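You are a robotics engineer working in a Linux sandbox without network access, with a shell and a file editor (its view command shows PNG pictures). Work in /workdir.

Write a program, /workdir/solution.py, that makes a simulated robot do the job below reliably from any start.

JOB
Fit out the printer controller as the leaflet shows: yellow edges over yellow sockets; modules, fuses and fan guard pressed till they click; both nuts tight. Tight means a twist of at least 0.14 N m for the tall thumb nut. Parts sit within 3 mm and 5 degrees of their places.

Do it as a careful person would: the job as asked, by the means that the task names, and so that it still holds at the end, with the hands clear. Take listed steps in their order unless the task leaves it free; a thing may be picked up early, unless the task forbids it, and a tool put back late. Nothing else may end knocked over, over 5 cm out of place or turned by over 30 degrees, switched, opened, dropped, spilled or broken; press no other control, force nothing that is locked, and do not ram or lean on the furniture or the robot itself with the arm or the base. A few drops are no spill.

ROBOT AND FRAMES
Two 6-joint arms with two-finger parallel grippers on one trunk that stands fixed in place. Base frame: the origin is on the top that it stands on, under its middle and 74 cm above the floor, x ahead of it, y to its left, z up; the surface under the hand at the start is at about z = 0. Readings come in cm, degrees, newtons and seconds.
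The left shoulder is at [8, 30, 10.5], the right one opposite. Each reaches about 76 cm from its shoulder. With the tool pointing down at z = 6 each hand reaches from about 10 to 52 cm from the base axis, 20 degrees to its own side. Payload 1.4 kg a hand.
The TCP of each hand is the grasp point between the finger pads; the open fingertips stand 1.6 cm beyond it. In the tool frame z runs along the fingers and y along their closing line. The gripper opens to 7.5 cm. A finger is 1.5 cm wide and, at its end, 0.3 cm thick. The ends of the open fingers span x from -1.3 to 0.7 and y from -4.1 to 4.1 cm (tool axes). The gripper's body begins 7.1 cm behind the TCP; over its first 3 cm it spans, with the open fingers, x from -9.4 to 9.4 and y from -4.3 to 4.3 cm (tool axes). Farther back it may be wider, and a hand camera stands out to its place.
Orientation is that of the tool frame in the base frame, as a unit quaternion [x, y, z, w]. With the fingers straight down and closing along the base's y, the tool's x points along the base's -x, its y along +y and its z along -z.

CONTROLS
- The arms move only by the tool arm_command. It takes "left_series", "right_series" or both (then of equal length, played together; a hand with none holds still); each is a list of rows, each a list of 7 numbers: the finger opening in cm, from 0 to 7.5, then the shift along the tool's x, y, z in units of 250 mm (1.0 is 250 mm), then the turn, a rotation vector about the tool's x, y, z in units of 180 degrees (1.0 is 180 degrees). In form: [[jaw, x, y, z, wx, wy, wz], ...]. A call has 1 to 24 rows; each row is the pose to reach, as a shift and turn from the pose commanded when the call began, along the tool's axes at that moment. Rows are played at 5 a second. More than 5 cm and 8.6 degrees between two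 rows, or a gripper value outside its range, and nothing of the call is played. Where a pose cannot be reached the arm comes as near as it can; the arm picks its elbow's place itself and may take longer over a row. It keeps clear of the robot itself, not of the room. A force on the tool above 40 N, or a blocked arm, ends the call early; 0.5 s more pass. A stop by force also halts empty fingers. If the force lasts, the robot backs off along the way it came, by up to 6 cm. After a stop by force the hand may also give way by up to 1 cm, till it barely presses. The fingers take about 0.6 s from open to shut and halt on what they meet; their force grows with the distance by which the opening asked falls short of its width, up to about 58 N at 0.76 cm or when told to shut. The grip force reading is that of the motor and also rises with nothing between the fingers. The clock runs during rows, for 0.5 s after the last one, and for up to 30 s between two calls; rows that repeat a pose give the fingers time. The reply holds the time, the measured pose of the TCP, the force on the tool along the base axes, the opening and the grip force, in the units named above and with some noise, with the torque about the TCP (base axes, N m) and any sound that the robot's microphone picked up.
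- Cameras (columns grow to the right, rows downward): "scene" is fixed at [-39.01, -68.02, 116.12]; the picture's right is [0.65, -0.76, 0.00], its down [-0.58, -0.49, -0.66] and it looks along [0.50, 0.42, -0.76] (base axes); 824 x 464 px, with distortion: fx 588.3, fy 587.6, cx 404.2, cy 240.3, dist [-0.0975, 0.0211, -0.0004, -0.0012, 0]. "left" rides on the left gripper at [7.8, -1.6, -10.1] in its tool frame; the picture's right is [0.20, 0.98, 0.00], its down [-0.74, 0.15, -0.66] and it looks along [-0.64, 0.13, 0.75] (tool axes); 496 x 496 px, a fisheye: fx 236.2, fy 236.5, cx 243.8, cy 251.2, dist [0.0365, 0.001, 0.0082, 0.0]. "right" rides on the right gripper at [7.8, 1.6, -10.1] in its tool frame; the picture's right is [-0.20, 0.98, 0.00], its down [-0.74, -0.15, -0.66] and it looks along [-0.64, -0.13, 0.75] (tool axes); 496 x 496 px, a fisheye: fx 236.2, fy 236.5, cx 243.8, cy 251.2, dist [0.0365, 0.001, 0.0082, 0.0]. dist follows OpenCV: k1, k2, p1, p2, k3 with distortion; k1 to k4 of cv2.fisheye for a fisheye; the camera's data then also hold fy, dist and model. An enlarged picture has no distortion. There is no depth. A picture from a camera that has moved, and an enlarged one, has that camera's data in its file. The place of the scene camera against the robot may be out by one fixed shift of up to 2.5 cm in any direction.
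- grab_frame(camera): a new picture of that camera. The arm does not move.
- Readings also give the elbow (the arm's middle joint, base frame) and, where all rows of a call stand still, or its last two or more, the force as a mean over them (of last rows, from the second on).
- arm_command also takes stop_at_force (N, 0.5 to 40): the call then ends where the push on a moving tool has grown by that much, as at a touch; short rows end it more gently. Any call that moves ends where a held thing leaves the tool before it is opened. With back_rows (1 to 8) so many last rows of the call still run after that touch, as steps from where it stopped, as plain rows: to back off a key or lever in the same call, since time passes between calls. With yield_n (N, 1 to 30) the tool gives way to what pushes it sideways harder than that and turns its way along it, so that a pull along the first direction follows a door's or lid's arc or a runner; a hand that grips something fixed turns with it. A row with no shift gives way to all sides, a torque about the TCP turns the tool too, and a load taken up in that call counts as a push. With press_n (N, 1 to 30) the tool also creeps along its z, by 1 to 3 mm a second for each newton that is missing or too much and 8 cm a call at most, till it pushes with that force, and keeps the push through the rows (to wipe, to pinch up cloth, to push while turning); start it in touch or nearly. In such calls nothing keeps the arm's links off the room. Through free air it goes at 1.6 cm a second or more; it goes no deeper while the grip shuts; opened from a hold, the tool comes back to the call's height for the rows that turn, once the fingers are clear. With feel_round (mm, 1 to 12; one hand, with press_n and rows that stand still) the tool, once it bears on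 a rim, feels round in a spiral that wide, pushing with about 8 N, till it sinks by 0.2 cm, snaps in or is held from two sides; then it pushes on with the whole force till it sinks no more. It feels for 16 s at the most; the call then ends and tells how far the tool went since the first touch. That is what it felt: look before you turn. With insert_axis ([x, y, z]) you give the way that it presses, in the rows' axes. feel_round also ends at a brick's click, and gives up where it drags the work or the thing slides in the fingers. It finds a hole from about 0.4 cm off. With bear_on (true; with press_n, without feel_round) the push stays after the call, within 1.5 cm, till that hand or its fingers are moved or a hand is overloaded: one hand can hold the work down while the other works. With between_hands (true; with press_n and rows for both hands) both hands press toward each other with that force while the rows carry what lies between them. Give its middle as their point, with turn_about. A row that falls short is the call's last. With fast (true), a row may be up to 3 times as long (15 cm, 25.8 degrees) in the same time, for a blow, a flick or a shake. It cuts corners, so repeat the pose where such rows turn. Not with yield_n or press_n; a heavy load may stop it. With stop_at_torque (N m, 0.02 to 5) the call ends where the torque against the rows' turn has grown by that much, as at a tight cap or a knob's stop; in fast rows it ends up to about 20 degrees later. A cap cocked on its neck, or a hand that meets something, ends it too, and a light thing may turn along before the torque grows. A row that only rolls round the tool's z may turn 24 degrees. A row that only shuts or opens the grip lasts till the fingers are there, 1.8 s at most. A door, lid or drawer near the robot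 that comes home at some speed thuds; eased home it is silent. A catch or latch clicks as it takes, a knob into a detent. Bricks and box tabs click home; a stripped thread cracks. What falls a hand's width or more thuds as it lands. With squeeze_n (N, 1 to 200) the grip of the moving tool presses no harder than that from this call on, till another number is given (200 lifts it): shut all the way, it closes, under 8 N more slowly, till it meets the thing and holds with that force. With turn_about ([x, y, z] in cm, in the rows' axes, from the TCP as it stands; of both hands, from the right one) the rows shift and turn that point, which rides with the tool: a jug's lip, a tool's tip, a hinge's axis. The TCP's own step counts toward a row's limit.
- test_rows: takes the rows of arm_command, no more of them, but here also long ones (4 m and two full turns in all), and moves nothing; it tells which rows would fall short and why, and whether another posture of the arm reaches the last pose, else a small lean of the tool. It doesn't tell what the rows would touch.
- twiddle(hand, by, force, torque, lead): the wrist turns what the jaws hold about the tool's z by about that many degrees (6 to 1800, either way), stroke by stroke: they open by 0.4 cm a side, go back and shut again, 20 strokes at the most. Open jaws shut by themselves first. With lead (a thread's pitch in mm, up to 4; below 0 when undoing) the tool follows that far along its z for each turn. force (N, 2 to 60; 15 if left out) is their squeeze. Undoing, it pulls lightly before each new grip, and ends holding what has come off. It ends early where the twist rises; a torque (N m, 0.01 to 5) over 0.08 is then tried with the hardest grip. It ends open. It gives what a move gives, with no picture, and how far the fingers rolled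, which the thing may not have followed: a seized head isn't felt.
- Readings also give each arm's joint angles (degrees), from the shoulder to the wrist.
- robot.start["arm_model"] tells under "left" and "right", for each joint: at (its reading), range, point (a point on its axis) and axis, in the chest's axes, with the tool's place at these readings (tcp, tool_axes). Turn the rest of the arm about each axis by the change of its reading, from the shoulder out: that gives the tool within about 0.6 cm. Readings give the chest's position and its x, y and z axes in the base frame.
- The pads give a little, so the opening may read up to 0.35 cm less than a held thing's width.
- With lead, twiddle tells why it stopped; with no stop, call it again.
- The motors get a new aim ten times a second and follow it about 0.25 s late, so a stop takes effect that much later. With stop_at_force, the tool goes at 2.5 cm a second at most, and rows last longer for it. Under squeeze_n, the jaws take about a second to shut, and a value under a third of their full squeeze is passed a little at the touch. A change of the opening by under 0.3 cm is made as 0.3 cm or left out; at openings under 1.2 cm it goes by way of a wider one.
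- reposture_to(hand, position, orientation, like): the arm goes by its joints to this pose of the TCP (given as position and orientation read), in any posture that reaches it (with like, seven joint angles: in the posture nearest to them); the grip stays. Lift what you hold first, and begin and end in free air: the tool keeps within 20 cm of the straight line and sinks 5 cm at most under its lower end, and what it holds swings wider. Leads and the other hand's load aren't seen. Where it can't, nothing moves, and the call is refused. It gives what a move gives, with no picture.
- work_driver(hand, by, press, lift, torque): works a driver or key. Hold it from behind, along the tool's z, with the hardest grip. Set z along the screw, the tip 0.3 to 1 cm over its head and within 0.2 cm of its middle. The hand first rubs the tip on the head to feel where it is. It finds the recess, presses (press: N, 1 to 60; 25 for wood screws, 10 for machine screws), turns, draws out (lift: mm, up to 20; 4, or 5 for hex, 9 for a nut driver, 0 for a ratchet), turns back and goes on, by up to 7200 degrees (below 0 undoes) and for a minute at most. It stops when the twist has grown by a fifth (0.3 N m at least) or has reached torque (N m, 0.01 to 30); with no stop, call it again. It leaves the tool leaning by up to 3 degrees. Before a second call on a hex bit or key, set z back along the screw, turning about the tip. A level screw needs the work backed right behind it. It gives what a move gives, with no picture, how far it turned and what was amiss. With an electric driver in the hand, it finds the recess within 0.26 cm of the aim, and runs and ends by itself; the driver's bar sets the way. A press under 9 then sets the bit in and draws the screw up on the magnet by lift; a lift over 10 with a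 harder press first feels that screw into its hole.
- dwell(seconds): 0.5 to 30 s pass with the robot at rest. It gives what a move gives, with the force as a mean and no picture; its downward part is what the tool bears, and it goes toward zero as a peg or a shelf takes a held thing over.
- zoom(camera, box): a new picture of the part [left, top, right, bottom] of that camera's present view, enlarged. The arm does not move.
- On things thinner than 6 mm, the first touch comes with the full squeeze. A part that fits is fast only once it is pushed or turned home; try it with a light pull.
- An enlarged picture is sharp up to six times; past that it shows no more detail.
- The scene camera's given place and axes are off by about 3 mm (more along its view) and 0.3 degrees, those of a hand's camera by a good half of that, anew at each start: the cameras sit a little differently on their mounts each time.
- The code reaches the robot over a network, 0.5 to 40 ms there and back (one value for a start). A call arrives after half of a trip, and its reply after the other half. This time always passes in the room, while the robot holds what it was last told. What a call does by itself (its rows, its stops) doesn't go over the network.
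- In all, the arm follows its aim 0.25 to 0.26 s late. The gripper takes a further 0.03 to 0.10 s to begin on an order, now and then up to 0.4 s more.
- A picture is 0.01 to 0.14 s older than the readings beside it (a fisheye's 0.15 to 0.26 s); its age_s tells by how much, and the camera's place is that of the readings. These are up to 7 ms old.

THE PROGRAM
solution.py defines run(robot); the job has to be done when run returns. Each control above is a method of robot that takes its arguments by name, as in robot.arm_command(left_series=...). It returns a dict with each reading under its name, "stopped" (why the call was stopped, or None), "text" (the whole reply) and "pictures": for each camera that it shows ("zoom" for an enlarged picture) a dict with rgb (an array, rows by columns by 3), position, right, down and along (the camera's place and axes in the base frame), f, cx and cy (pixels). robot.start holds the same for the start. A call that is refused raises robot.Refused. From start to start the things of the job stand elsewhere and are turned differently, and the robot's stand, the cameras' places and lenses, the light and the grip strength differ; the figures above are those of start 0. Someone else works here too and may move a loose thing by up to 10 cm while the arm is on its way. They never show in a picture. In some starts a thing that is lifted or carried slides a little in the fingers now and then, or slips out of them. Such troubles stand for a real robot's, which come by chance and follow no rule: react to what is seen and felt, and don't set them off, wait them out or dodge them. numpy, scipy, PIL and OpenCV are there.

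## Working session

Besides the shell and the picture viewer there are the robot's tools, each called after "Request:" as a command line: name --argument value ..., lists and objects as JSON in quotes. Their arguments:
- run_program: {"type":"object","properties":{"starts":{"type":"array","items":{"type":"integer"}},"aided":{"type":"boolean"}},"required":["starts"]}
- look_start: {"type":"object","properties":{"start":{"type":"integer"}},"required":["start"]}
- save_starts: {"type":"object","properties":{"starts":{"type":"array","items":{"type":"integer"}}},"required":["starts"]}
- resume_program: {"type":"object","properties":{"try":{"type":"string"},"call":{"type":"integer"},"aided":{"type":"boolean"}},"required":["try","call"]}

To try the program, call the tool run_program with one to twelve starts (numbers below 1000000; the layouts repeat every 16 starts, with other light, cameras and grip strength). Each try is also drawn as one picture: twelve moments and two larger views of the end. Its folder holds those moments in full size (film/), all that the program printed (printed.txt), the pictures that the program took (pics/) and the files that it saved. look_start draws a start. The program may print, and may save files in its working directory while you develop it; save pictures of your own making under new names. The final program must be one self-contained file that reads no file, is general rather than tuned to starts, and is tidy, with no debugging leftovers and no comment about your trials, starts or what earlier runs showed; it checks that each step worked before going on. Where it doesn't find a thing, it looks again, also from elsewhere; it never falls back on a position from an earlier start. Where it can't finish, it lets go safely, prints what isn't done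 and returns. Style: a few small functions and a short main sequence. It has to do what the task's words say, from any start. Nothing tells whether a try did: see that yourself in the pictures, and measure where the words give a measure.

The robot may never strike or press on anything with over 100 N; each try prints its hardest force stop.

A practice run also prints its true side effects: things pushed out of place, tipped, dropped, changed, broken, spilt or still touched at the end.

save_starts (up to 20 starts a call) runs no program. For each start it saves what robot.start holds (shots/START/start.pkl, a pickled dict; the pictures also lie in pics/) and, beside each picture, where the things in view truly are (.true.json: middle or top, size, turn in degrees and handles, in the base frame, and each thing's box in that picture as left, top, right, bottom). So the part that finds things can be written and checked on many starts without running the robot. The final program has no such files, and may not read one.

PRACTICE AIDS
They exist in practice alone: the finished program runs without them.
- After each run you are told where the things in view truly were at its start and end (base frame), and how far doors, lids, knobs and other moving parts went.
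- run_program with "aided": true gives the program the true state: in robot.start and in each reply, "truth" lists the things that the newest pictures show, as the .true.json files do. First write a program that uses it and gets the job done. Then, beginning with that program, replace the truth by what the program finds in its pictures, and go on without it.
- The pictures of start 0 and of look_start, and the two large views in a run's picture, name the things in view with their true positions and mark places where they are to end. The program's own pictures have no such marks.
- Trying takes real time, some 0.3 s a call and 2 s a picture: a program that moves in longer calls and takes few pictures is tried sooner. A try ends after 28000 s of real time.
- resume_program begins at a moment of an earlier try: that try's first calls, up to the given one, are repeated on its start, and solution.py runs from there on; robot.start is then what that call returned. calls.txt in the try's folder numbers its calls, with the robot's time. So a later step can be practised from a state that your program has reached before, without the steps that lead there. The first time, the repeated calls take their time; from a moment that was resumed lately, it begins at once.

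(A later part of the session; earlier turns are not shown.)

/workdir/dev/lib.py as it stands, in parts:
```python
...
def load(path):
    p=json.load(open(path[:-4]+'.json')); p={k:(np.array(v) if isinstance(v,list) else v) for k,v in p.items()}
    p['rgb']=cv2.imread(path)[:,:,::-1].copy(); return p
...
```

```bash
cd /workdir; dev/lg 034_start300 1301 1560 'SETBACK|take_hold|stopped|REFUSED|DONE|STEP|lay_down|hand_over|miss' 200 | head -60; cat src/g_arm.py
```

```text
1309 SETBACK the fingers didnt meet a part
1316 take_hold left fan [14.45 -23.87 -.03 z(.02 .01 1.00)] [3.32 4.92] False
1336 SETBACK the fingers didnt meet a part
1344 take_hold left fan [14.79 -23.98 -.07 z(.01 .01 1.00)] [3.32 4.92] False
1364 SETBACK the fingers didnt meet a part
1371 take_hold right fan [14.88 -23.97 -.07 z(.01 .01 1.00)] [3.32 4.92] False
1391 SETBACK the fingers didnt meet a part
1395 take_hold right fan [15.04 -24.18 -.07 z(-.00 .01 1.00)] [3.32 4.92] False
1415 SETBACK the fingers didnt meet a part
1421 take_hold left fan [14.98 -24.22 -.06 z(.00 .02 1.00)] [3.32 4.92] False
1441 SETBACK the fingers didnt meet a part
1448 take_hold right fan [14.68 -24.01 -.05 z(.01 .01 1.00)] [3.41 5.01] False
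1457 SETBACK nowhere to look from
1461 hand_over right (0, 0, 6.19)
1461 = hand_over False
1461 lay_down right
1471 take_hold left fan [19.29 1.95 -.01 z(.00 -.00 1.00)] [3.32 4.92] False
1485 miss [-.29 .4 3.55] [.6 .6 .5] v2 held [-.17 -.01 1.87 z(-.21 -.00 -.98)]
1490 miss [-.06 .06 1.89] [.1 -.3 .3] v2 held [-.17 -.00 1.87 z(-.20 .00 -.98)]
1493 miss [-.15 -.02 1.69] [.3 -.3 .4] v2 held [-.17 -.00 1.86 z(-.21 -.00 -.98)]
1494 l 6 press_n 8, feel_round 2 j.00 g3.88 f60 p [33.51 -6.04 8.42] F [2 -3 5] the left tool went since the first touch [-.02, -.14, -1.69] | stopped in row 6 (left hand) it sank and bears again, or
1497 miss [-.04 -.04 -.01] [.5 -.2 0.] v2 held [-.16 -.00 1.85 z(-.21 -.00 -.98)]
1501 miss [-.04 -.04 -.03] [.1 .2 .1] v2 held [-.24 -.01 4.75 z(-.21 .00 -.98)]
1501 DONE 12
1501 STEP 13
1507 take_hold right fan guard [14.87 -7.29 -.05 z(.02 .00 1.00)] [3.5 5.1] False
1522 miss [.01 .02 2.37] [.2 1.6 -0.] v2 held [-.24 .02 1.76 z(-.22 .00 -.98)]
1527 miss [0. -.09 .81] [-.2 -.5 .2] v2 held [-.25 .01 1.79 z(-.20 .00 -.98)]
1530 miss [-.01 -.03 .15] [-0. -.6 .2] v2 held [-.26 .01 1.81 z(-.20 .00 -.98)]
1534 miss [-.01 0. .01] [.3 .1 .1] v2 held [-.27 .01 1.79 z(-.23 .00 -.97)]
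1538 miss [-.02 .02 .03] [.2 .4 .2] v2 held [-.60 .15 4.24 z(-.22 -.01 -.98)]
1538 DONE 13
# ---------------------------------------------------------------- an arm with its hand and camera

TIP, DOWN = 1.6, turn(Y, 180)
EMPTY, THIN, WIDEST = 0.12, 0.6, 7.5  # openings of the fingers
ROW_UNITS = np.repeat([25, np.pi], 3)
LAG = np.array([0.15, 0.22, 0.12, 0.42, 0.4, 0.48])  # degrees that friction keeps each joint behind its command
FINGER = [(-5.6, -7.0, 0.62, 0.39, 2.59), (-0.97, -2.8, 0.57, 0.07, 0.74), (TIP, -0.58, 0.58, 0.0, 0.3)]  # z, x range, y range


class Setback(Exception):
    """Something went otherwise than planned, and the step has to be taken up again."""


class DeadEnd(Exception):
    """The job can't be taken any further."""


class Stopped(Setback):
    """A move was ended early by what the hand met."""


class NoWay(Setback):
    """A move can't be made, and so it wasn't begun."""


@functools.cache
def fingers(gap, spacing=0.5):
    solids = []
    for side in (1, -1):
        rings = [box((x0 + x1) / 2, side * (gap + y0 + y1) / 2, x1 - x0, y1 - y0, z, z, "dark")[0] for z, x0, x1, y0, y1 in FINGER]
        solids += [(low, high, "dark") for low, high in itertools.pairwise(rings)]
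    return Shape(solids, spacing)


@functools.cache
def finger_points(gap):
    """Points along the fingers' edges, as spheres of no radius."""
    shape = fingers(gap, 0.7)
    points = np.unique(np.concatenate([shape.corners, shape.points]).round(2), axis=0)
    return np.pad(points[(points[:, 2] > -2.5) | (np.arange(len(points)) % 3 == 0) | (points[:, 0] < -6.9)], ((0, 0), (0, 1)))


def palm(camera):
    """Lines with a radius that enclose the hand behind its fingers, in the tool's frame."""
    lines = [((-4.4, 0, -16), (-4.4, 0, -10), 4), ((-7.3, -3, -7.8), (-7.3, 3, -7.8), 2.4), ((-1.5, -3, -7.8), (-1.5, 3, -7.8), 2.4),
             ((1, 0, -12), camera - 2 * Z, 1.6), (camera, camera + (1, 0, -2), 2.3)]
    return [(np.array(start), np.array(end), radius) for start, end, radius in lines]


def beads(start, end, radius):
    """Spheres along a line, as rows of centre and radius."""
    return np.linspace((*start, radius), (*end, radius), int(length(end - start) / radius) + 2)


def camera_of(picture):
    return frame_along(picture["along"], picture["right"], picture["position"])


def gain_of(picture):
    """The factors that give the mat its usual colour."""
    rgb = picture["rgb"].reshape(-1, 3) / 255
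    mat = rgb[(rgb[:, 2] > 1.3 * rgb[:, 0]) & (rgb[:, 2] > 0.1)]
    return MAT / np.median(mat, 0) if len(mat) > 500 else np.ones(3)


class Arm:
    """Its joints are off their readings by offsets, and its base by a shift; every pose here is meant to be a true one."""

    def __init__(self, robot, side):
        self.robot, self.side, self.other = robot, side, None
        self.chain = Chain(robot.start["arm_model"][side], np.round(robot.start["chest position"], 1))
        picture = robot.start["pictures"][side]
        self.gain, self.offsets, self.shift = gain_of(picture), np.zeros(6), np.zeros(3)
        self.mount = self.stated_mount = inverse(self.chain.rest_tool) @ camera_of(picture)
        self.lens = View(picture, self.gain, np.eye(4))
        self.read(robot.start)
        self.opening, self.load, self.held, self.goes = WIDEST, None, None, 0
        self.lead, self.clicked = np.zeros(6), False
        self.limbs, self.sightings = self.measure_limbs(), []
        self.palm_spheres = np.concatenate([beads(*line) for line in palm(self.mount[:3, 3])])
        self.palm_solids = [bar(*line) for line in palm(self.mount[:3, 3])]

    def measure_limbs(self):
        """Lines with a radius that enclose the links behind the hand: (link, start, end, radius) in the rest posture."""
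        base, shoulder, elbow, pitch, yaw, _ = self.chain.points
        return [(0, base * (1, 1, 0), shoulder, 4.5), (1, shoulder, elbow, 4.5), (2, elbow + 3 * Z, pitch, 5.5), (3, pitch, yaw, 4),
                (4, yaw, self.chain.wrist, 4)]

    def hand_spheres(self, opening):
        return np.concatenate([self.palm_spheres, finger_points(round(opening, 1))])

    def hand_solids(self, opening):
        return self.palm_solids + fingers(round(opening, 1)).solids

    def read(self, reply):
        axes = Rotation.from_quat(reply[f"{self.side}_orientation"]).as_matrix()
        self.reading, self.gap = pose(reply[f"{self.side}_position"], axes), reply[f"{self.side}_finger_gap"]
        self.motors = self.motors_for(self.reading, np.array(reply[f"{self.side}_joint angles"])[JOINTS])
        self.force = np.array(reply[f"{self.side}_contact_force"])

    def motors_for(self, reading, roughly):
        motors = self.chain.solve(reading)
        return motors if abs(motors - roughly).max() < 2 else roughly

    @property
    def tool(self):
        return self.tool_at(self.motors)

    def motions(self, motors):
        return [pose(self.shift) @ motion for motion in self.chain.motions(motors + self.offsets)]

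    def tool_at(self, motors):
        return self.motions(motors)[-1] @ self.chain.rest_tool

    def solve(self, tool):
        return self.chain.solve(pose(-self.shift) @ tool) - self.offsets

    def slack(self, tool):
        """Degrees that the joints have to spare at a pose, a nearly straight elbow counting as a limit."""
        motors = self.solve(tool)
        return np.minimum(self.chain.slack(motors), np.nan_to_num(motors[..., 2], nan=-180) - 12)

    def spheres(self, motors, opening=None):
        """Centres and radii that cover the moving links, the hand and its load (or the bare hand, at an opening)."""
        motions = self.motions(motors)
        groups = [(motions[link], beads(*line)) for link, *line in self.limbs[1:]]
        groups.append((motions[-1] @ self.chain.rest_tool, self.hand_spheres(opening or self.width)))
        if self.load and not opening:
            points = self.load.shape.points[:: len(self.load.shape.points) // 60]
            groups.append((groups[-1][0] @ self.held, np.pad(points, ((0, 0), (0, 1)))))
        return (np.concatenate([moved(frame, spheres[:, :3]) for frame, spheres in groups], -2),
                np.concatenate([spheres[:, 3] for _, spheres in groups]))

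    @property
    def width(self):
        return self.gap if self.load else self.opening

    def link_solids(self, motors):
        motions = self.motions(motors)
        return [bar(*moved(motions[link], [start, end]), radius) for link, start, end, radius in self.limbs]

    def bare_solids(self):
        return self.link_solids(self.motors) + placed(self.tool, self.hand_solids(self.width))

    def solids(self):
        return self.bare_solids() + (placed(self.part, [self.load.shape.bounds]) if self.load else [])

    @property
    def part(self):
        """The pose of the load."""
        return self.tool @ self.held

    def call(self, control, **arguments):
        try:
            reply = getattr(self.robot, control)(**arguments)
        except self.robot.Refused as refusal:
            raise NoWay(str(refusal)) from None
        self.read(reply)
        self.other.read(reply)
        for sound in re.findall("snap|click|pop", reply["text"].partition("heard:")[2]):
            self.clicked = sound != "pop"
        return reply

    def command(self, rows, **options):
        """Plays some rows; gives the reason if they were stopped."""
        reply = self.call("arm_command", **{f"{self.side}_series": [[self.opening, *row] for row in rows]}, **options)
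        if self.load and self.gap < EMPTY:
            raise Setback("a part has slipped out")
        return reply["stopped"]

    def play(self, postures, **options):
        """Takes the motors through some postures. At the end each is led on by as much as friction holds it back,
        and the arm comes to rest."""
        reached = self.motors
        for posture in postures:
            reached = posture - np.clip(posture - reached, -LAG, LAG)
        aim = postures[-1] + LAG * np.clip((postures[-1] - reached) / 0.15, -1, 1)
        readings, base = self.chain.tool(np.array([*postures] + [aim] * 5)), self.chain.tool(self.motors + self.lead)
        for chunk in np.array_split(readings, (len(readings) + 23) // 24):
            stopped = self.command((to_twist(inverse(base) @ chunk) / ROW_UNITS).tolist(), **options)
            base, self.lead = chunk[-1], np.clip(aim - self.motors, -LAG - 0.05, LAG + 0.05) * (not stopped)
            if stopped:
                raise Stopped(stopped)

    def steps(self, corners, step=4.3):
        """Postures along straight joint moves, as far apart as two rows may be."""
        fine = np.concatenate([np.linspace(start, end, 60) for start, end in itertools.pairwise(corners)])
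        distances, angles = apart(self.chain.tool(fine[:-1]), self.chain.tool(fine[1:]))
        angles = np.maximum(angles, abs(np.diff(fine[:, :4], axis=0)).max(1))
        progress = np.r_[0, np.cumsum(np.maximum(distances / step, angles / 7.2))]
        marks = np.linspace(0, progress[-1], int(progress[-1]) + 2)[1:]
        return np.column_stack([np.interp(marks, progress, joint) for joint in fine.T])

    def line(self, start, end):
        """Postures for a straight move of the tool, or None if it can't be made."""
        tools = np.array([between(start, end, share) for share in np.linspace(0, 1, 6)[1:]])
        return list(self.solve(tools)) if self.chain.slack(self.solve(tools)).min() > 0.5 else None

    def slide(self, tool, step=2.5, **options):
        line = self.line(self.tool, tool)
        if line is None:
            raise NoWay("the arm can't make a move")
        self.play(self.steps([self.motors, *line], step), **options)

    def settle(self, tool, within=0.1, tries=3, point=TIP * Z):
        """Slides to a pose, and again while friction leaves a point of the tool short of it. Where the hand comes down
        on something, it stays there and eases off."""
        free = self.force
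        for _ in range(tries):
            self.slide(tool, 1.0)
            if (free - self.force) @ tool[:3, 2] > 9:
                return self.press(tool[:3, 2], 1, 4)
            if length(moved(self.tool, point) - moved(tool, point)) < within:
                return

    def back_off(self, distance):
        """Draws the hand back along its fingers, or as much of the way as it can."""
        for share in (1, 0.7, 0.4):
            with contextlib.suppress(NoWay):
                return self.slide(self.tool @ pose(-share * distance * Z))

    def grip(self, opening):
        """Opens or shuts the fingers, and waits till they have come to rest."""
        self.opening = float(np.clip(opening, 0, WIDEST))
        for _ in range(4):
            before = self.gap
            self.command([[0] * 6] * 2)
            if min(abs(self.gap - before), abs(self.gap - self.opening)) < 0.08:
                return

    def press(self, way, force, rows=6, **options):
        """Presses in a direction of the base frame."""
        self.command([[0] * 6] * rows, press_n=force, insert_axis=(way @ self.tool[:3, :3]).tolist(), **options)

    def view(self, picture):
        """The picture with the camera's true pose, and both arms as blockers."""
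        self.motors = self.motors_for(camera_of(picture) @ inverse(self.stated_mount), self.motors)
        own = fingers(round(self.gap, 1)).solids + [box(-4, 0, 10, 11, -20, -5.4, "dark")]
        arms = Shape(self.other.bare_solids() + self.link_solids(self.motors)[:2], 99)
        return View(picture, self.gain, self.tool @ self.mount, [(Shape(own, 99), self.tool), (arms, np.eye(4))])

    def wide_view(self):
        return self.view(self.robot.grab_frame(camera=self.side)["pictures"][self.side])

    def close_view(self, point, radius):
        local, size = moved(inverse(self.tool @ self.mount), point), len(self.lens.rgb)
        half = np.clip(self.lens.focal * np.arctan(radius / length(local)), size / 12, size / 2.5)
        middle = np.clip(self.lens.project(local), half, size - half)
        box_ = [int(edge) for edge in (*(middle - half), *(middle + half))]
        return self.view(self.robot.zoom(camera=self.side, box=box_)["pictures"]["zoom"])

    def find_fingers(self):
        """Corrects the camera's mount by where the fingers show."""
        view = self.close_view(moved(self.tool, -Z), 6)
        view.blockers = []
        shape, starts = fingers(round(self.gap, 2), 0.1), self.tool @ pose(0.3 * np.array([0 * Y, Y, -Y, Z, -Z]))
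        seen = fit(view, shape, weightiest(fit(view, shape, start, 0.3, (0.3, 0.01)) for start in starts).frame, 0.1, (0.3, 0.01))
        if seen.share > 0.15 and apart(seen.frame, self.tool)[0] < 1:
            self.mount = inverse(seen.frame) @ view.camera
```

```bash
cd /workdir; cat src/f_chain.py src/l_grasps.py
```

```text
# ---------------------------------------------------------------- the chain of an arm's joints

JOINTS = [0, 1, 3, 4, 5, 6]


class Chain:
    """Kinematics of one arm: an upright axis, three parallel ones and a wrist of two that cross."""

    def __init__(self, model, chest):
        self.rest, self.limits = np.array(model["at"])[JOINTS], np.array(model["range"])[JOINTS]
        self.points, self.axes = np.array(model["point"])[JOINTS] + chest, unit(np.array(model["axis"])[JOINTS])
        self.rest_tool = frame_along(model["tool_axes"][2], model["tool_axes"][0], np.add(model["tcp"], chest))
        self.wrist = self.points[5] + self.axes[5] * ((self.points[4] - self.points[5]) @ self.axes[5])

    def motions(self, joints):
        """How each link has moved from the rest posture."""
        changes = np.moveaxis(joints - self.rest, -1, 0)
        return list(itertools.accumulate(map(turn, self.axes, changes, self.points), np.matmul))

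    def tool(self, joints):
        return self.motions(joints)[-1] @ self.rest_tool

    def solve(self, tool):
        """The joint angles for a pose of the tool, whatever their limits; NaN where it is too far away."""
        (base, shoulder, elbow, pitch), (upright, level) = self.points[:4], self.axes[:2]
        motion, pointing = tool @ inverse(self.rest_tool), self.axes[5]
        first = swing(upright, self.wrist - base, moved(motion, self.wrist) - base)
        motion = turn(upright, -first, base) @ motion
        aim = motion[..., :3, :3] @ pointing
        lean = swing(level, pointing, aim)
        fifth = swing(self.axes[4], pointing, (turn(level, -lean) @ motion)[..., :3, :3] @ pointing)
        reach = moved(motion, self.wrist) - moved(turn(level, lean), self.wrist - pitch) - shoulder
        upper, lower = elbow - shoulder, pitch - elbow
        cosine = (length(reach) ** 2 - upper @ upper - lower @ lower) / (2 * length(upper) * length(lower))
        third = np.degrees(np.arccos(np.where(abs(cosine) < 1, cosine, np.nan))) - swing(level, upper, lower)
        second = swing(level, upper + moved(turn(level, third), lower), reach)
        rolled = (turn(self.axes[4], -fifth) @ turn(level, -lean) @ motion)[..., :3, :3] @ level
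        changes = np.stack([first, second, third, lean - second - third, fifth, swing(pointing, level, rolled)], -1)
        return (self.rest + changes + 180) % 360 - 180

    def roll(self, joints):
        """The last joint's angle, counted about the tool's z."""
        return joints[..., 5] * np.sign(self.axes[5] @ self.rest_tool[:3, 2])

    def slack(self, joints):
        """Degrees left to the nearest joint limit."""
        return np.nan_to_num(np.minimum(joints - self.limits[:, 0], self.limits[:, 1] - joints).min(-1), nan=-180)
# ---------------------------------------------------------------- ways to hold a part
# A grasp is the tool's pose in the part's frame.

PITCHES, SPARE, EDGE = (0, 12, -12, 24, -24, 36, -36), 0.7, 0.58  # degrees; cm beside a part; half a fingertip's width
REACH_SLACK, STEEPEST = 4, 44  # degrees: left to each joint; of a hand's lean over the bench
PASSING, SHIFTING = 4, 30  # the costs of a pass from hand to hand, and of laying a part down to pick it anew


@dataclass
class Grasps:
    frames: np.ndarray
    widths: np.ndarray
    costs: np.ndarray

    def __getitem__(self, among):
        return Grasps(self.frames[among], self.widths[among], self.costs[among])

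    def __add__(self, other):
        return Grasps(*(np.concatenate(pair) for pair in zip(vars(self).values(), vars(other).values())))

    def plus(self, costs):
        """Those that further costs leave possible, the cheapest first."""
        costs = self.costs + costs
        return Grasps(self.frames, self.widths, costs)[np.argsort(costs)[: np.isfinite(costs).sum()]]


def gathered(entries):
    return Grasps(*map(np.array, zip(*entries)))


@functools.cache
def top_grasps(kind):
    height, *widths = kind.top
    return gathered((pose((*kind.shape.centre[:2], height + rise + EDGE * abs(np.sin(np.radians(pitch))))) @ turn(Z, yaw) @ DOWN
                     @ turn(Y, pitch) @ pose(-TIP * Z), widths[1 - round(yaw / 90) % 2], (pitch / 17) ** 2 + 8 * rise)
                    for yaw in range(0, 360, 30 if kind is NUT else 90) for pitch in PITCHES for rise in kind.rises)


@functools.cache
def side_grasps(kind):
    """The fingers reach in from a side of the part, or from under it; or they only take it by its ends, to shift it."""
    edge, *widths = kind.side
    entries = []
    for quarter, pitch, flip in itertools.product(range(4), PITCHES, (0, 180)):
        level = turn(Z, 90 * quarter) @ frame_along(-Y, Z)
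        depth, width = widths[1 - quarter % 2], widths[quarter % 2]
        tool = turn(Z, flip) @ pose((0, 0, min(depth / 2, 0.6) - TIP))
        entries.append((pose((*kind.shape.centre[:2], edge - EDGE)) @ level @ turn(Y, pitch) @ tool, width, (pitch / 25) ** 2))
        if not flip:
            entries.append((pose((*kind.shape.centre[:2], edge)) @ turn(Z, 90 * quarter) @ turn(Y, pitch) @ pose(-TIP * Z), depth, 2 + (pitch / 17) ** 2))
        if depth < 1 or kind.shape.radius < 1.8:
            entries.append((pose(kind.shape.centre) @ level @ turn(Z, 90) @ turn(Y, pitch) @ tool, kind.shape.sizes[2], 3 + (pitch / 25) ** 2))
    return gathered(entries)


def shifting_grasps(bench, kind, frame, count=1500):
    """Nips from all sides, which only serve to get a part out of a corner."""
    corners, centre, random = moved(frame, kind.shape.corners), middle(kind, frame), bench.random.uniform
    headings, leans, off_middle = turn(Z, random(0, 360, count)) @ DOWN, random(-60, 60, count).clip(-43, 43), random(-1, 1, count)
    along = 0.7 * np.sin(np.radians(leans)) + 0.4 * off_middle * np.maximum(np.ptp(corners @ headings[:, :3, 0].T, axis=0) - 0.8, 0)
    heights = max(centre[2] - 0.4, corners[:, 2].min()) + EDGE * abs(np.sin(np.radians(leans)))
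    tips = centre * (1, 1, 0) + np.outer(heights, Z) + along[:, None] * headings[:, :3, 0]
    closing = abs(headings[:, :3, 1] @ frame[:3, :3])
    if kind is NUT:
        closing[:, :2] = length(closing[:, :2])[:, None]
    askew = np.degrees(np.arccos(closing.max(1).clip(0, 1)))
    return Grasps(inverse(frame) @ pose(tips) @ headings @ turn(Y, leans) @ pose(-TIP * Z),
                  kind.shape.sizes[closing.argmax(1)] + askew / 100, SHIFTING + 6 + (askew / 12) ** 2 + 2 * off_middle ** 2)


def barred(possible):
    return np.where(possible, 0, np.inf)


def strain(bench, arm, tools, opening=None):
    """The cost of poses that take the joints near their limits or stretch the arm, there or on the way down to them."""
    poses = np.stack([tools, tools @ pose(-3 * Z), bench.raised(arm, tools @ pose(-3 * Z), opening)])
    slack, elbow = arm.slack(poses).min(0), np.nan_to_num(arm.solve(poses)[..., 2]).min(0)
    return barred(slack > REACH_SLACK) + 8 / np.maximum(slack, 1) + 0.8 * np.maximum(33 - elbow, 0)


def fitting_costs(bench, arm, kind, place, grasps):
    """For each grasp: the cost of fitting the part with it, and the pose that the part then gets."""
    goals = bench.board @ pose(place) @ kind.symmetries
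    tools = goals[:, None] @ grasps.frames
    lean = angle_between(grasps.frames[:, :3, 2], -Z)
    costs = strain(bench, arm, tools, 3) + barred((lean < kind.most_lean) & (arm.slack(pose((kind.entry + 2) * Z) @ tools) > REACH_SLACK))
    if kind is NUT:  # the farther the wrist can roll from there, the better
        free = np.cumprod([np.roll(arm.slack(tools) > REACH_SLACK, k, 0) for k in range(13)], 0).sum(0)
        costs += barred(free > 3) + (13 - free) / 1.5 + abs(arm.chain.roll(arm.solve(tools)) + 90) / 30
    costs, shape = np.where(np.isnan(costs), np.inf, costs), board_shape(bench)
    best = costs.argmin(0)
    costs = costs.min(0)
    for k in np.flatnonzero(np.isfinite(costs)):
        spheres = np.concatenate([arm.hand_spheres(grasps.widths[k] + spare) for spare in (-0.1, 0.5)])
        room = shape.clearance(moved(inverse(bench.board) @ tools[best[k], k], spheres[:, :3])) - spheres[:, 3]
        costs[k] += barred(room.min() > -0.05 and room[spheres[:, 3] > 0].min() > 1)
    return costs, goals[best]


def fitting_grasps(bench, arm, kind, place):
    grasps = top_grasps(kind)
    return grasps.plus(fitting_costs(bench, arm, kind, place, grasps)[0])


def hidden_share(obstacles, eye, kind, frame):
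    """How much of a part is hidden from an eye."""
    points = moved(frame, kind.shape.points[:: len(kind.shape.points) // 40])
    return np.mean(obstacles.cast(eye, points - eye)[0] < 1)


def passing_costs(giver, kind, grasp, width, takes):
    """The cost of taking the part with each of some grasps while the giver has it in a grasp of its own. The hands also
    have to pass each other as one comes and the other goes, and fingers on the same faces must not overlap."""
    hand = Shape(placed(grasp, giver.hand_solids(width) + fingers(round(width + 1, 1)).solids), 99)
    costs = []
    for frame, wide in zip(takes.frames, takes.widths):
        spheres = np.concatenate([giver.other.hand_spheres(wide + spare) for spare in (0, 2 * SPARE)])
        shifts = np.outer((0, -2.5, -5, 0, 0), frame[:3, 2]) + np.outer((0, 0, 0, 2.5, 5), grasp[:3, 2])
        rooms = (hand.clearance(moved(pose(shifts) @ frame, spheres[:, :3])) - spheres[:, 3]).min(1)
        room = (rooms - (0, 0.15, 0.5, 0, 0)).min()
        hidden = hidden_share(hand, moved(frame, giver.other.mount[:3, 3] - 2 * Z), kind, np.eye(4))
        overlap = max(0.5 - rooms[0], 0) * (grasp[:3, 1] @ frame[:3, 1]) ** 2
        costs.append(barred(room > 0.05) + 0.3 / (0.1 + max(room, 0)) + 6 * hidden ** 2 + 20 * overlap)
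    return np.array(costs)


def useful_grasps(bench, arm, kind, place):
    """All grasps, each with the cost of what has to follow it: fitting, passing on, or laying down elsewhere."""
    grasps = top_grasps(kind) + side_grasps(kind) if kind.side else top_grasps(kind)
    takes = fitting_grasps(bench, arm.other, kind, place)[:10]
    costs = np.minimum(fitting_costs(bench, arm, kind, place, grasps)[0], SHIFTING)
    for k in np.flatnonzero(angle_between(grasps.frames[:, :3, 2], -Z) > 60):
        passing = takes.costs + passing_costs(arm, kind, grasps.frames[k], grasps.widths[k], takes)
        costs[k] = min(costs[k], PASSING + passing.min(initial=np.inf))
    return grasps.plus(costs)


def picking_poses(kind, frame, grasps, most_lean=180):
    """Poses of the tool for a part that lies in some pose: the fingers are level and stay above the ground.
    Also how far that leaves them from where the grasps would have them (cm, degrees)."""
    tools = frame[..., None, :, :] @ grasps.frames
    tips, closing = moved(tools, TIP * Z), tools[..., :3, 1]
    across = unit(closing * (1, 1, 0) + 1e-9 * X)
    ahead = np.cross(across, Z)
    lean = np.arctan2((tools[..., :3, 2] * ahead).sum(-1), -tools[..., 2, 2]).clip(*np.radians((-most_lean, most_lean)))[..., None]
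    along = np.sin(lean) * ahead - np.cos(lean) * Z
    level = frame_along(along, np.cross(across, along), tips - TIP * along)
    heights = moved(frame, kind.shape.corners)[..., 2]
    ground = heights.min(-1) + np.clip(0.5 * np.ptp(heights, axis=-1) - 0.4, -0.1, 0.3)
    sunk = np.maximum(ground[..., None] - moved(level, fingers(3.0).corners)[..., 2].min(-1), 0)
    return pose(sunk[..., None] * Z) @ level, sunk, angle_between(closing, across)


def picking_costs(bench, arm, kind, frame, grasps):
    """The cost of each grasp for a part that lies in some pose (or in each of several), by the arm's reach and by
    what has failed there."""
    tools, sunk, skew = picking_poses(kind, frame, grasps)
    steep = angle_between(tools[..., :3, 2], -Z)
    failures = sum((distances < 2.5) & (angles < 25) for distances, angles in (apart(tools, miss) for miss in bench.misses))
    return (strain(bench, arm, tools, 3) + barred((steep < STEEPEST) & (skew < (46 if kind is NUT else 36)) & (sunk < 0.9))
            + (skew / 20) ** 2 * (kind is not NUT) + 4 * sunk ** 2 + (steep / 25) ** 2 + 7 * failures)


def picking_pose(bench, kind, frame, grasp, most_lean=180):
    """The tool's pose for one grasp, raised if the fingers would meet higher ground beside the part; also by how much."""
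    tool = picking_poses(kind, frame, grasp, most_lean)[0][0]
    points = moved(tool, np.concatenate([finger_points(round(grasp.widths[0] + spare, 1))[:, :3] for spare in (0, 2 * SPARE)]))
    levels = bench.chart.at(bench.chart.colours["level"], points)
    rise = (levels + 0.15 - points[:, 2])[levels > moved(frame, kind.shape.corners)[:, 2].min() + 0.25].max(initial=0)
    return pose(rise * Z) @ tool, rise


def reaching_costs(bench, arm, tools, opening):
    """The cost of poses, and of those above them, by how near they take the arm to the fixtures and to the robot itself."""
    postures = arm.solve(np.stack([tools, bench.raised(arm, tools @ pose(-3 * Z), opening)]))
    fixed = bench.fixtures(-9, tools[0, :3, 3]) + arm.other.link_solids(arm.other.motors)[:1]
    gaps, room = bench.gaps(arm, postures, fixed, opening).min(0), bench.own_room(arm, postures).min(0)
    return barred((gaps > 0.6) & (room > -0.4)) + 3 * np.maximum(3 - gaps, 0) + 2 * np.maximum(4 - room, 0)


def crowding_cost(bench, arm, kind, frame, grasp, heights):
    """The cost of a grasp by what stands in the way of the hand and of its camera, and by how little it gets of the part."""
    tool, rise = picking_pose(bench, kind, frame, grasp)
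    centres, radii = arm.spheres(arm.solve(pose(-rise * Z) @ tool), min(grasp.widths[0] + 2 * SPARE, WIDEST))
    centres, radii = centres[7:], radii[7:]
    lows = centres[:, 2] + rise - radii
    sight = np.linspace(middle(kind, frame) - 0.6 * Z, moved(tool, arm.mount[:3, 3] - 2 * Z), 30)[3:]
    clash, hidden = (np.maximum(bench.chart.at(heights, points) - levels, 0).max() for points, levels in ((centres, lows), (sight, sight[:, 2])))
    points = moved(inverse(tool) @ frame, kind.shape.points)
    bite = np.minimum(TIP - points[:, 2], EDGE - abs(points[:, 0])).max()
    return barred(lows[radii > 0].min() > 0.8) + 4 * clash + 12 * hidden + 5 * rise + 250 * max(0.33 - bite, 0)


def picking_grasps(bench, arm, kind, frame, grasps):
    """The best of the grasps that can pick a part where it lies, the very best first."""
    grasps = grasps.plus(picking_costs(bench, arm, kind, frame, grasps))
    if not len(grasps.costs):
        return grasps
    grasps = grasps.plus(reaching_costs(bench, arm, picking_poses(kind, frame, grasps)[0], min(grasps.widths.max() + 2 * SPARE, WIDEST)))[:500]
    heights, costs = bench.chart.heights(middle(kind, frame), kind.shape.radius + 0.8), np.full(len(grasps.costs), np.inf)
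    for k, cost in enumerate(grasps.costs):
        if cost < (grasps.costs + costs).min():
            costs[k] = crowding_cost(bench, arm, kind, frame, grasps[[k]], heights)
    return grasps.plus(costs)
```

```bash
cd /workdir; cat src/m_handling.py src/o_main.py
```

```text
# ---------------------------------------------------------------- picking up, passing on and laying down

def squared(kind, held):
    """How a part sits between the fingers once they have turned it square and pushed it to their middle."""
    closing = held[1, :3]
    face = np.eye(3)[abs(closing).argmax()] * np.sign(closing)
    face = held[:3, :3] @ (unit(closing * (1, 1, 0)) if kind is NUT and not face[2] else face)
    centre = middle(kind, held)
    return pose(-centre[1] * Y) @ turn_onto(face, Y, centre) @ held


def let_go(arm, spare=SPARE):
    arm.load = None
    arm.grip(arm.gap + 0.3 + 2 * spare)


def look_in_hand(bench, arm):
    """Finds out how the load sits between the fingers, if need be before another background. What is edge-on between
    them can't be judged from there, and what can't be seen is taken to be as it was."""
    kind = arm.load
    for _ in range(3 * (arm.gap > THIN)):
        view = arm.close_view(middle(kind, arm.part), 1.2 * kind.shape.radius + 0.6)
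        try:
            arm.held = inverse(arm.tool) @ follow(view, kind, tilted(kind, arm.part, arm.tool[:3, 1], 14, 2), 0.7)
            return
        except Setback:
            tools = bench.viewpoints(arm, arm.tool[:3, 3] * (1, 1, 0), (24, 36))
            bench.go_to_best(arm, tools, abs(bench.effort(arm, tools) - 1.5))


def close_in(arm, kind, frame, aim, locate):
    """Brings the open fingers about a part, looking at it on the way. Aim gives the tool's pose for the part's, and
    locate gives the part's pose from a picture and a guess."""
    for back in (1.8, 1.8, 1.8, 0):
        view = arm.close_view(middle(kind, frame), 1.2 * kind.shape.radius + 1.5)
        before, frame = frame, locate(view, frame)
        if apart(before, frame)[1] > 35:
            raise Setback("a part lies otherwise than it seemed")
        tool = aim(frame)
        if length((moved(inverse(tool), moved(arm.tool, TIP * Z)))[:2]) < 0.25 and apart(arm.tool, tool)[0] < 2.4 or not back:
            break
        arm.slide(tool @ pose(-back * Z))
    arm.settle(tool, 0.12, 2)
    return frame


def take_hold(arm, kind, frame, widths, aim, locate, flat=False):
    """Closes in on a part and shuts the fingers on it, to a gap between two widths. About a flat part they first feel for
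    the ground; else they try a little further where they shut on nothing, and less far where they meet too much.
    Where that fails, the hand is open and drawn back."""
    opening = arm.opening
    try:
        frame = close_in(arm, kind, frame, aim, locate)
        tool, ahead = aim(frame), unit(middle(kind, frame) - (arm.tool @ arm.mount)[:3, 3]) + arm.tool[:3, 2]
        if flat:
            arm.press(-Z, 1, 5)
        arm.grip(0)
        for _ in range(0 if flat else 2):
            if not EMPTY < arm.gap < widths[1]:
                frame, tool = pose(ahead * (0.2 if arm.gap < widths[1] else -0.13)) @ np.array([frame, tool])
                arm.grip(opening)
                arm.settle(tool, 0.12, 2)
                arm.grip(0)
        if not max(widths[0], EMPTY) < arm.gap < widths[1]:
            raise Setback("the fingers didn't meet a part")
    except Setback:
        arm.grip(opening)
        arm.back_off(4)
        raise
    arm.load, arm.held, arm.goes = kind, squared(kind, inverse(arm.tool) @ frame), 0


def pick_up(bench, kind, options):
    """Finds a part and lifts it with the arm and grasp that serve best. That grasp then counts as a little worse, and
    as missed till the part is off the ground."""
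    arm, frame = find(bench, kind)
    choices = [(each, picking_grasps(bench, each, kind, frame, options[each] + shifting_grasps(bench, kind, frame))) for each in bench.arms]
    arm, grasps = min(choices, key=lambda choice: choice[1].costs.min(initial=np.inf) - 0.5 * (choice[0] is arm))
    if not len(grasps.costs):
        raise Setback("a part lies out of reach")
    grasp = grasps[:1]
    options[arm] = options[arm].plus(3.0 * (apart(options[arm].frames, grasp.frames[0])[1] < 15))
    lean = angle_between(picking_poses(kind, frame, grasp)[0][0, :3, 2], -Z)

    def aim(seen):
        return picking_pose(bench, kind, seen, grasp, max(lean, 30))[0]

    def locate(view, guess):
        return grounded(bench, kind, view.eye, follow(view, kind, tilted(kind, guess, Z, 12, 1), 1.5, True))

    bench.misses.append(aim(frame))
    bench.make_room(arm, aim(frame))
    arm.opening = min(grasp.widths[0] + 2 * SPARE, WIDEST)
    bench.travel(arm, aim(frame) @ pose(-3 * Z))
    flat = kind.shape.sizes.min() < THIN and middle(kind, frame)[2] < 1.2 and np.ptp(moved(frame, kind.shape.corners)[:, 2]) < 1
    take_hold(arm, kind, frame, grasp.widths[0] + (-1 if flat else -0.7, 0.9), aim, locate, flat)
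    bench.chart.clear(middle(kind, arm.part), kind.shape.radius + 1.2)
    bench.forget(middle(kind, arm.part))
    arm.back_off(3.5)
    bench.misses.pop()
    return arm


def meeting_places(bench, giver, takes, count=8000):
    """Poses of a held part in mid-air, with the number of a grasp for the other hand, the handiest first."""
    taker = giver.other
    frames = pose(bench.random.uniform((16, -24, 9), (44, 24, 20), (count, 3)), Rotation.random(count, rng=bench.random).as_matrix())
    frames = frames[giver.slack(frames @ inverse(giver.held)) > 8]
    gives, tools = frames @ inverse(giver.held), frames[:, None] @ takes.frames
    slack = np.minimum(taker.slack(tools), taker.slack(tools @ pose(-5 * Z)))
    slack = np.minimum(slack, np.minimum(giver.slack(gives), giver.slack(gives @ pose(-5 * Z)))[:, None])
    over_board = np.maximum(16 - length(frames[:, :2, 3] - bench.board[:2, 3]), 0)
    costs = takes.costs + barred(slack > 7) + 30 / np.maximum(slack, 1) + (frames[:, 2, 3] / 5 + over_board / 5 + bench.effort(giver, gives) / 2)[:, None]
    for number, k in zip(*np.unravel_index(np.argsort(costs, axis=None)[: min(np.isfinite(costs).sum(), 150)], costs.shape)):
        giving, taking = giver.solve(gives[number]), taker.solve(tools[number, k] @ pose(np.outer((0, -5), Z)))
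        fixed = bench.fixtures(CRUISE - 1)
        if (bench.gaps(giver, giving, fixed + taker.link_solids(taking[0])) > 1 and not bench.folded(giver, giving)
                and bench.gaps(taker, taking, fixed + giver.link_solids(giving), 3).min() > 1 and not bench.folded(taker, taking).any()):
            yield frames[number], k


def hand_over(bench, giver, place):
    """Passes the load to the other hand, in a grasp to fit it with; False where there is none."""
    kind, taker = giver.load, giver.other
    takes = fitting_grasps(bench, taker, kind, place)
    takes = takes.plus(passing_costs(giver, kind, inverse(giver.held), giver.gap + 0.15, takes) + bench.random.uniform(0, 0.5, len(takes.costs)))[:8]
    frame, k = next(meeting_places(bench, giver, takes), (None, None))
    if frame is None:
        return False

    def locate(view, guess):
        """The giver knows better how the part is turned, and about as well how far away it is."""
        seen = follow(view, kind, tilted(kind, guess, giver.tool[:3, 1], 12, 1), 1.2)
        ray, shift = unit(middle(kind, seen) - view.eye), middle(kind, seen) - middle(kind, giver.part)
        attitude = between(giver.part, seen, 0.3 if apart(giver.part, seen)[1] < 35 else 1)
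        return pose(middle(kind, seen) - middle(kind, attitude) + ray * (0.1 - 0.5 * shift @ ray)) @ attitude

    bench.make_room(giver, frame @ inverse(giver.held))
    bench.travel(giver, frame @ inverse(giver.held))
    look_in_hand(bench, giver)
    taker.opening = takes.widths[k] + 2 * SPARE
    bench.travel(taker, giver.part @ takes.frames[k] @ pose(-4.5 * Z))
    take_hold(taker, kind, giver.part, takes.widths[k] + (-0.7, 0.15), lambda seen: seen @ takes.frames[k], locate)
    let_go(giver, 0.4)
    giver.back_off(5)
    return True


def laying_places(bench, arm, options, count=900):
    """Poses on open ground in which an arm can lay its load, and what they cost; the handiest to pick it from first."""
    kind, room = arm.load, bench.chart.room()
    points = bench.random.uniform((14, -52, 0), (47, 52, 0), (20 * count, 3))
    points = points[np.argsort(-np.minimum(bench.chart.at(room, points), kind.shape.radius + 3), kind="stable")[:count]]
    level = inverse(frame_along(np.array([X, Y, Z, -X, -Y, -Z]), (0.6, 0.5, 0.4)))
    attitude = level[(level @ inverse(arm.held))[:, 2, 2].argmin()]
    frames = pose(points) @ turn(Z, bench.random.uniform(0, 360, count)) @ attitude @ pose(-kind.shape.centre)
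    frames = pose(-moved(frames, kind.shape.corners)[..., 2].min(-1)[:, None] * Z) @ frames
    frames = frames[np.isfinite(strain(bench, arm, frames @ inverse(arm.held)))]
    tools, centres, further = frames @ inverse(arm.held), middle(kind, frames), []
    for each in bench.arms:
        grasps = options[each][angle_between((attitude @ options[each].frames)[:, :3, 2], -Z) < STEEPEST][:24]
        further.append((grasps.costs + picking_costs(bench, each, kind, frames, grasps)).min(-1, initial=2 * SHIFTING))
    costs = (strain(bench, arm, tools) + bench.effort(arm, tools) / 3 + length(centres - 25 * X) / 10
             + 3 * np.maximum(kind.shape.radius + 3 - bench.chart.at(room, centres), 0)
             + barred((bench.gaps(arm, arm.solve(tools), bench.fixtures(-1.5)) > 0.5) & ~bench.folded(arm, arm.solve(tools))))
    order = np.argsort(costs + np.min(further, 0))[: np.isfinite(costs).sum()]
    return frames[order], costs[order]


def lay_down(bench, arm, options):
    """Lays the load where it can be picked better. The fingers open by degrees, so that it doesn't roll."""
    kind, (frames, costs) = arm.load, laying_places(bench, arm, options)
    if not len(frames):
        raise Setback("there is nowhere to lay a part")
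    picking = [min(picking_grasps(bench, each, kind, frame, options[each]).costs.min(initial=2 * SHIFTING) for each in bench.arms) for frame in frames[:12]]
    tool = frames[np.argmin(costs[:12] + picking)] @ inverse(arm.held)
    bench.make_room(arm, tool)
    bench.travel(arm, pose(1.8 * Z) @ tool)
    arm.press(-Z, 1.5, 14)
    bench.note(np.r_[middle(kind, arm.part)[:2], 0.6], kind)
    let_go(arm, 0.05)
    let_go(arm, 0.4)
    arm.back_off(3)


def fetch(bench, kind, place, options):
    """Ends with an arm that holds a part so that it can fit it; gives that arm and the pose for the part. A hold that
    has failed three times is given up for a new one."""
    for _ in range(7):
        arm = next((arm for arm in bench.arms if arm.load), None) or pick_up(bench, kind, options)
        look_in_hand(bench, arm)
        arm.goes = (arm.goes + 1) % 4
        costs, goals = fitting_costs(bench, arm, kind, place, gathered([(inverse(arm.held), arm.gap + 0.15, 0)]))
        if arm.goes and np.isfinite(costs[0]):
            return arm, goals[0]
        if not (arm.goes and hand_over(bench, arm, place)):
            lay_down(bench, arm, options)
    raise Setback("a part can't be taken the right way")
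# ---------------------------------------------------------------- the job

SETBACKS = (Setback, ValueError, IndexError)  # the latter are reckonings that have nothing to go on


def take_stock(bench):
    """A part that has slipped out is to be looked for under the hand that had it, and no empty hand stays shut."""
    for arm in bench.arms:
        if arm.load:
            try:
                arm.grip(0)
            except Setback:
                bench.note(np.r_[middle(arm.load, arm.part)[:2], 0.6], arm.load)
                arm.load = None
        if not arm.load and not arm.opening:
            let_go(arm)


def persist(bench, action, tries):
    """Does something, and takes it up again after each setback."""
    for _ in range(tries - 1):
        try:
            return action()
        except SETBACKS:
            take_stock(bench)
    return action()


def do_step(bench, kind, place):
    options = {arm: useful_grasps(bench, arm, kind, place) for arm in bench.arms}
    persist(bench, lambda: Fitting(bench, *fetch(bench, kind, place, options)).carry_out(), 20)
    bench.fitted.append((kind, place))
    bench.chart.mark(board_shape(bench), bench.board, bench.leaflet)


def clear_hands(bench):
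    """Lays down what is still held, and takes both hands away from the work."""
    take_stock(bench)
    for arm in bench.arms:
        with contextlib.suppress(*SETBACKS):
            if arm.load:
                persist(bench, lambda: arm.load and lay_down(bench, arm, {each: top_grasps(arm.load) for each in bench.arms}), 3)
            persist(bench, lambda: bench.park(arm), 3)


def run(robot):
    bench = Bench(robot)
    try:
        first_look(bench, robot.start["pictures"])
        persist(bench, lambda: get_bearings(bench), 3)
        for kind, place in STEPS:
            do_step(bench, kind, place)
    except (*SETBACKS, DeadEnd) as trouble:
        print(f"Stopped, as {trouble}. Not fitted:", ", ".join(kind.name for kind, _ in STEPS[len(bench.fitted):]))
    clear_hands(bench)
```

```bash
cd /workdir; ls runs/034_start300 | head -20; grep -n "^126[3-9]\|^1211\|^1289\|^129[13]" runs/034_start300/calls.txt | cut -c1-300; python - <<'EOF'
import json,glob
for f in sorted(glob.glob('shots/12/pics/*scene.true.json')):
    d=json.load(open(f))
    for t in (d if isinstance(d,list) else d.get('things',d)):
        print(str(t)[:160])
EOF
grep -c . runs/034_start300/log.txt; grep -n " 126[3-7] \| 1289 \| 1291 " runs/034_start300/log.txt | cut -c1-400
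```

```text
bench0_53.pkl
bench10_782.pkl
bench11_939.pkl
bench12_1205.pkl
bench13_1501.pkl
bench1_137.pkl
bench2_207.pkl
bench3_269.pkl
bench4_355.pkl
bench5_511.pkl
bench6_569.pkl
bench7_641.pkl
bench8_690.pkl
bench9_749.pkl
calls.txt
cases.pkl
film
film.png
log.txt
moves.pkl
1211:1211 2325.1 s arm_command
1263:1263 2441.7 s arm_command
1264:1264 2441.8 s zoom
1265:1265 2442.8 s arm_command
1266:1266 2442.8 s zoom
1267:1267 2443.9 s arm_command
1268:1268 2443.9 s zoom
1269:1269 2444.8 s arm_command
1289:1289 2473.2 s arm_command
1291:1291 2474.1 s arm_command
1293:1293 2475.0 s arm_command
{'name': 'controller lid', 'centre': [45.4, -39.5, 3.1], 'size': [20.4, 11.4, 6.2], 'yaw': 12.0, 'tilt': 0, 'foot_top_z': [0.0, 6.2], 'box': [442, 129, 512, 176
{'name': 'cooling fan', 'centre': [14.9, -23.9, 0.5], 'size': [4.0, 4.0, 1.0], 'yaw': -13.0, 'tilt': 0, 'foot_top_z': [0.0, 1.0], 'box': [529, 231, 551, 251]}
{'name': 'axis driver', 'centre': [20.7, 17.1, 0.7], 'size': [1.5, 2.0, 2.3], 'yaw': -126.0, 'tilt': 100, 'foot_top_z': [-0.2, 1.7], 'box': [419, 337, 430, 349]
{'name': 'axis driver', 'centre': [49.3, -0.4, 0.7], 'size': [1.5, 2.0, 2.3], 'yaw': -105.0, 'tilt': 100, 'foot_top_z': [-0.2, 1.7], 'box': [373, 225, 383, 236]
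{'name': 'axis driver', 'centre': [31.6, 7.3, 0.9], 'size': [1.5, 2.0, 2.3], 'yaw': 90.0, 'tilt': 80, 'foot_top_z': [-0.1, 1.9], 'box': [408, 281, 418, 294]}
{'name': 'feed driver', 'centre': [24.7, -10.7, 0.8], 'size': [1.5, 2.0, 2.3], 'yaw': 168.0, 'tilt': 104, 'foot_top_z': [-0.2, 1.9], 'box': [475, 247, 484, 259]
{'name': 'heater relay', 'centre': [52.6, 31.6, 0.8], 'size': [1.6, 1.9, 2.4], 'yaw': -151.0, 'tilt': 90, 'foot_top_z': [0.0, 1.6], 'box': [273, 306, 282, 314]}
{'name': 'heater relay', 'centre': [47.2, -9.5, 0.8], 'size': [1.6, 1.9, 2.4], 'yaw': -56.0, 'tilt': 90, 'foot_top_z': [0.0, 1.6], 'box': [402, 208, 410, 218]}
{'name': 'radio module', 'centre': [44.0, 36.4, 0.8], 'size': [2.4, 2.9, 1.5], 'yaw': -149.0, 'tilt': 0, 'foot_top_z': [0.0, 1.5], 'box': [284, 337, 297, 350]}
{'name': 'red fuse', 'centre': [28.7, 24.8, 0.8], 'size': [1.9, 0.5, 1.9], 'yaw': -6.0, 'tilt': 87, 'foot_top_z': [0.5, 1.1], 'box': [369, 344, 380, 351]}
{'name': 'green fuse', 'centre': [31.8, 32.0, 0.9], 'size': [1.9, 0.5, 1.9], 'yaw': 149.0, 'tilt': 111, 'foot_top_z': [0.0, 1.7], 'box': [338, 357, 348, 367]}
{'name': 'fan guard', 'centre': [15.4, -7.2, 0.4], 'size': [4.2, 4.2, 0.8], 'yaw': -7.0, 'tilt': 0, 'foot_top_z': [0.0, 0.8], 'box': [490, 273, 514, 295]}
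{'name': 'tall thumb nut', 'centre': [20.0, -16.4, 1.0], 'size': [1.9, 1.9, 3.8], 'yaw': 137.0, 'tilt': 90, 'foot_top_z': [0.0, 1.9], 'box': [503, 240, 513, 257
{'name': 'tall thumb nut', 'centre': [21.2, -31.4, 1.0], 'size': [1.9, 1.9, 3.8], 'yaw': 54.0, 'tilt': 90, 'foot_top_z': [0.0, 1.9], 'box': [527, 205, 542, 215]
{'name': 'parts pad', 'centre': [34.0, 22.0, 0.3], 'size': [20.0, 13.0, 0.6], 'yaw': -90.0, 'tilt': 0, 'foot_top_z': [0.0, 0.6], 'box': [315, 289, 414, 374]}
{'name': 'fuse holder', 'centre': [46.0, 22.0, 0.6], 'size': [9.6, 4.4, 1.2], 'yaw': -90.0, 'tilt': 0, 'foot_top_z': [0.0, 1.2], 'box': [307, 290, 340, 316]}
3505
```

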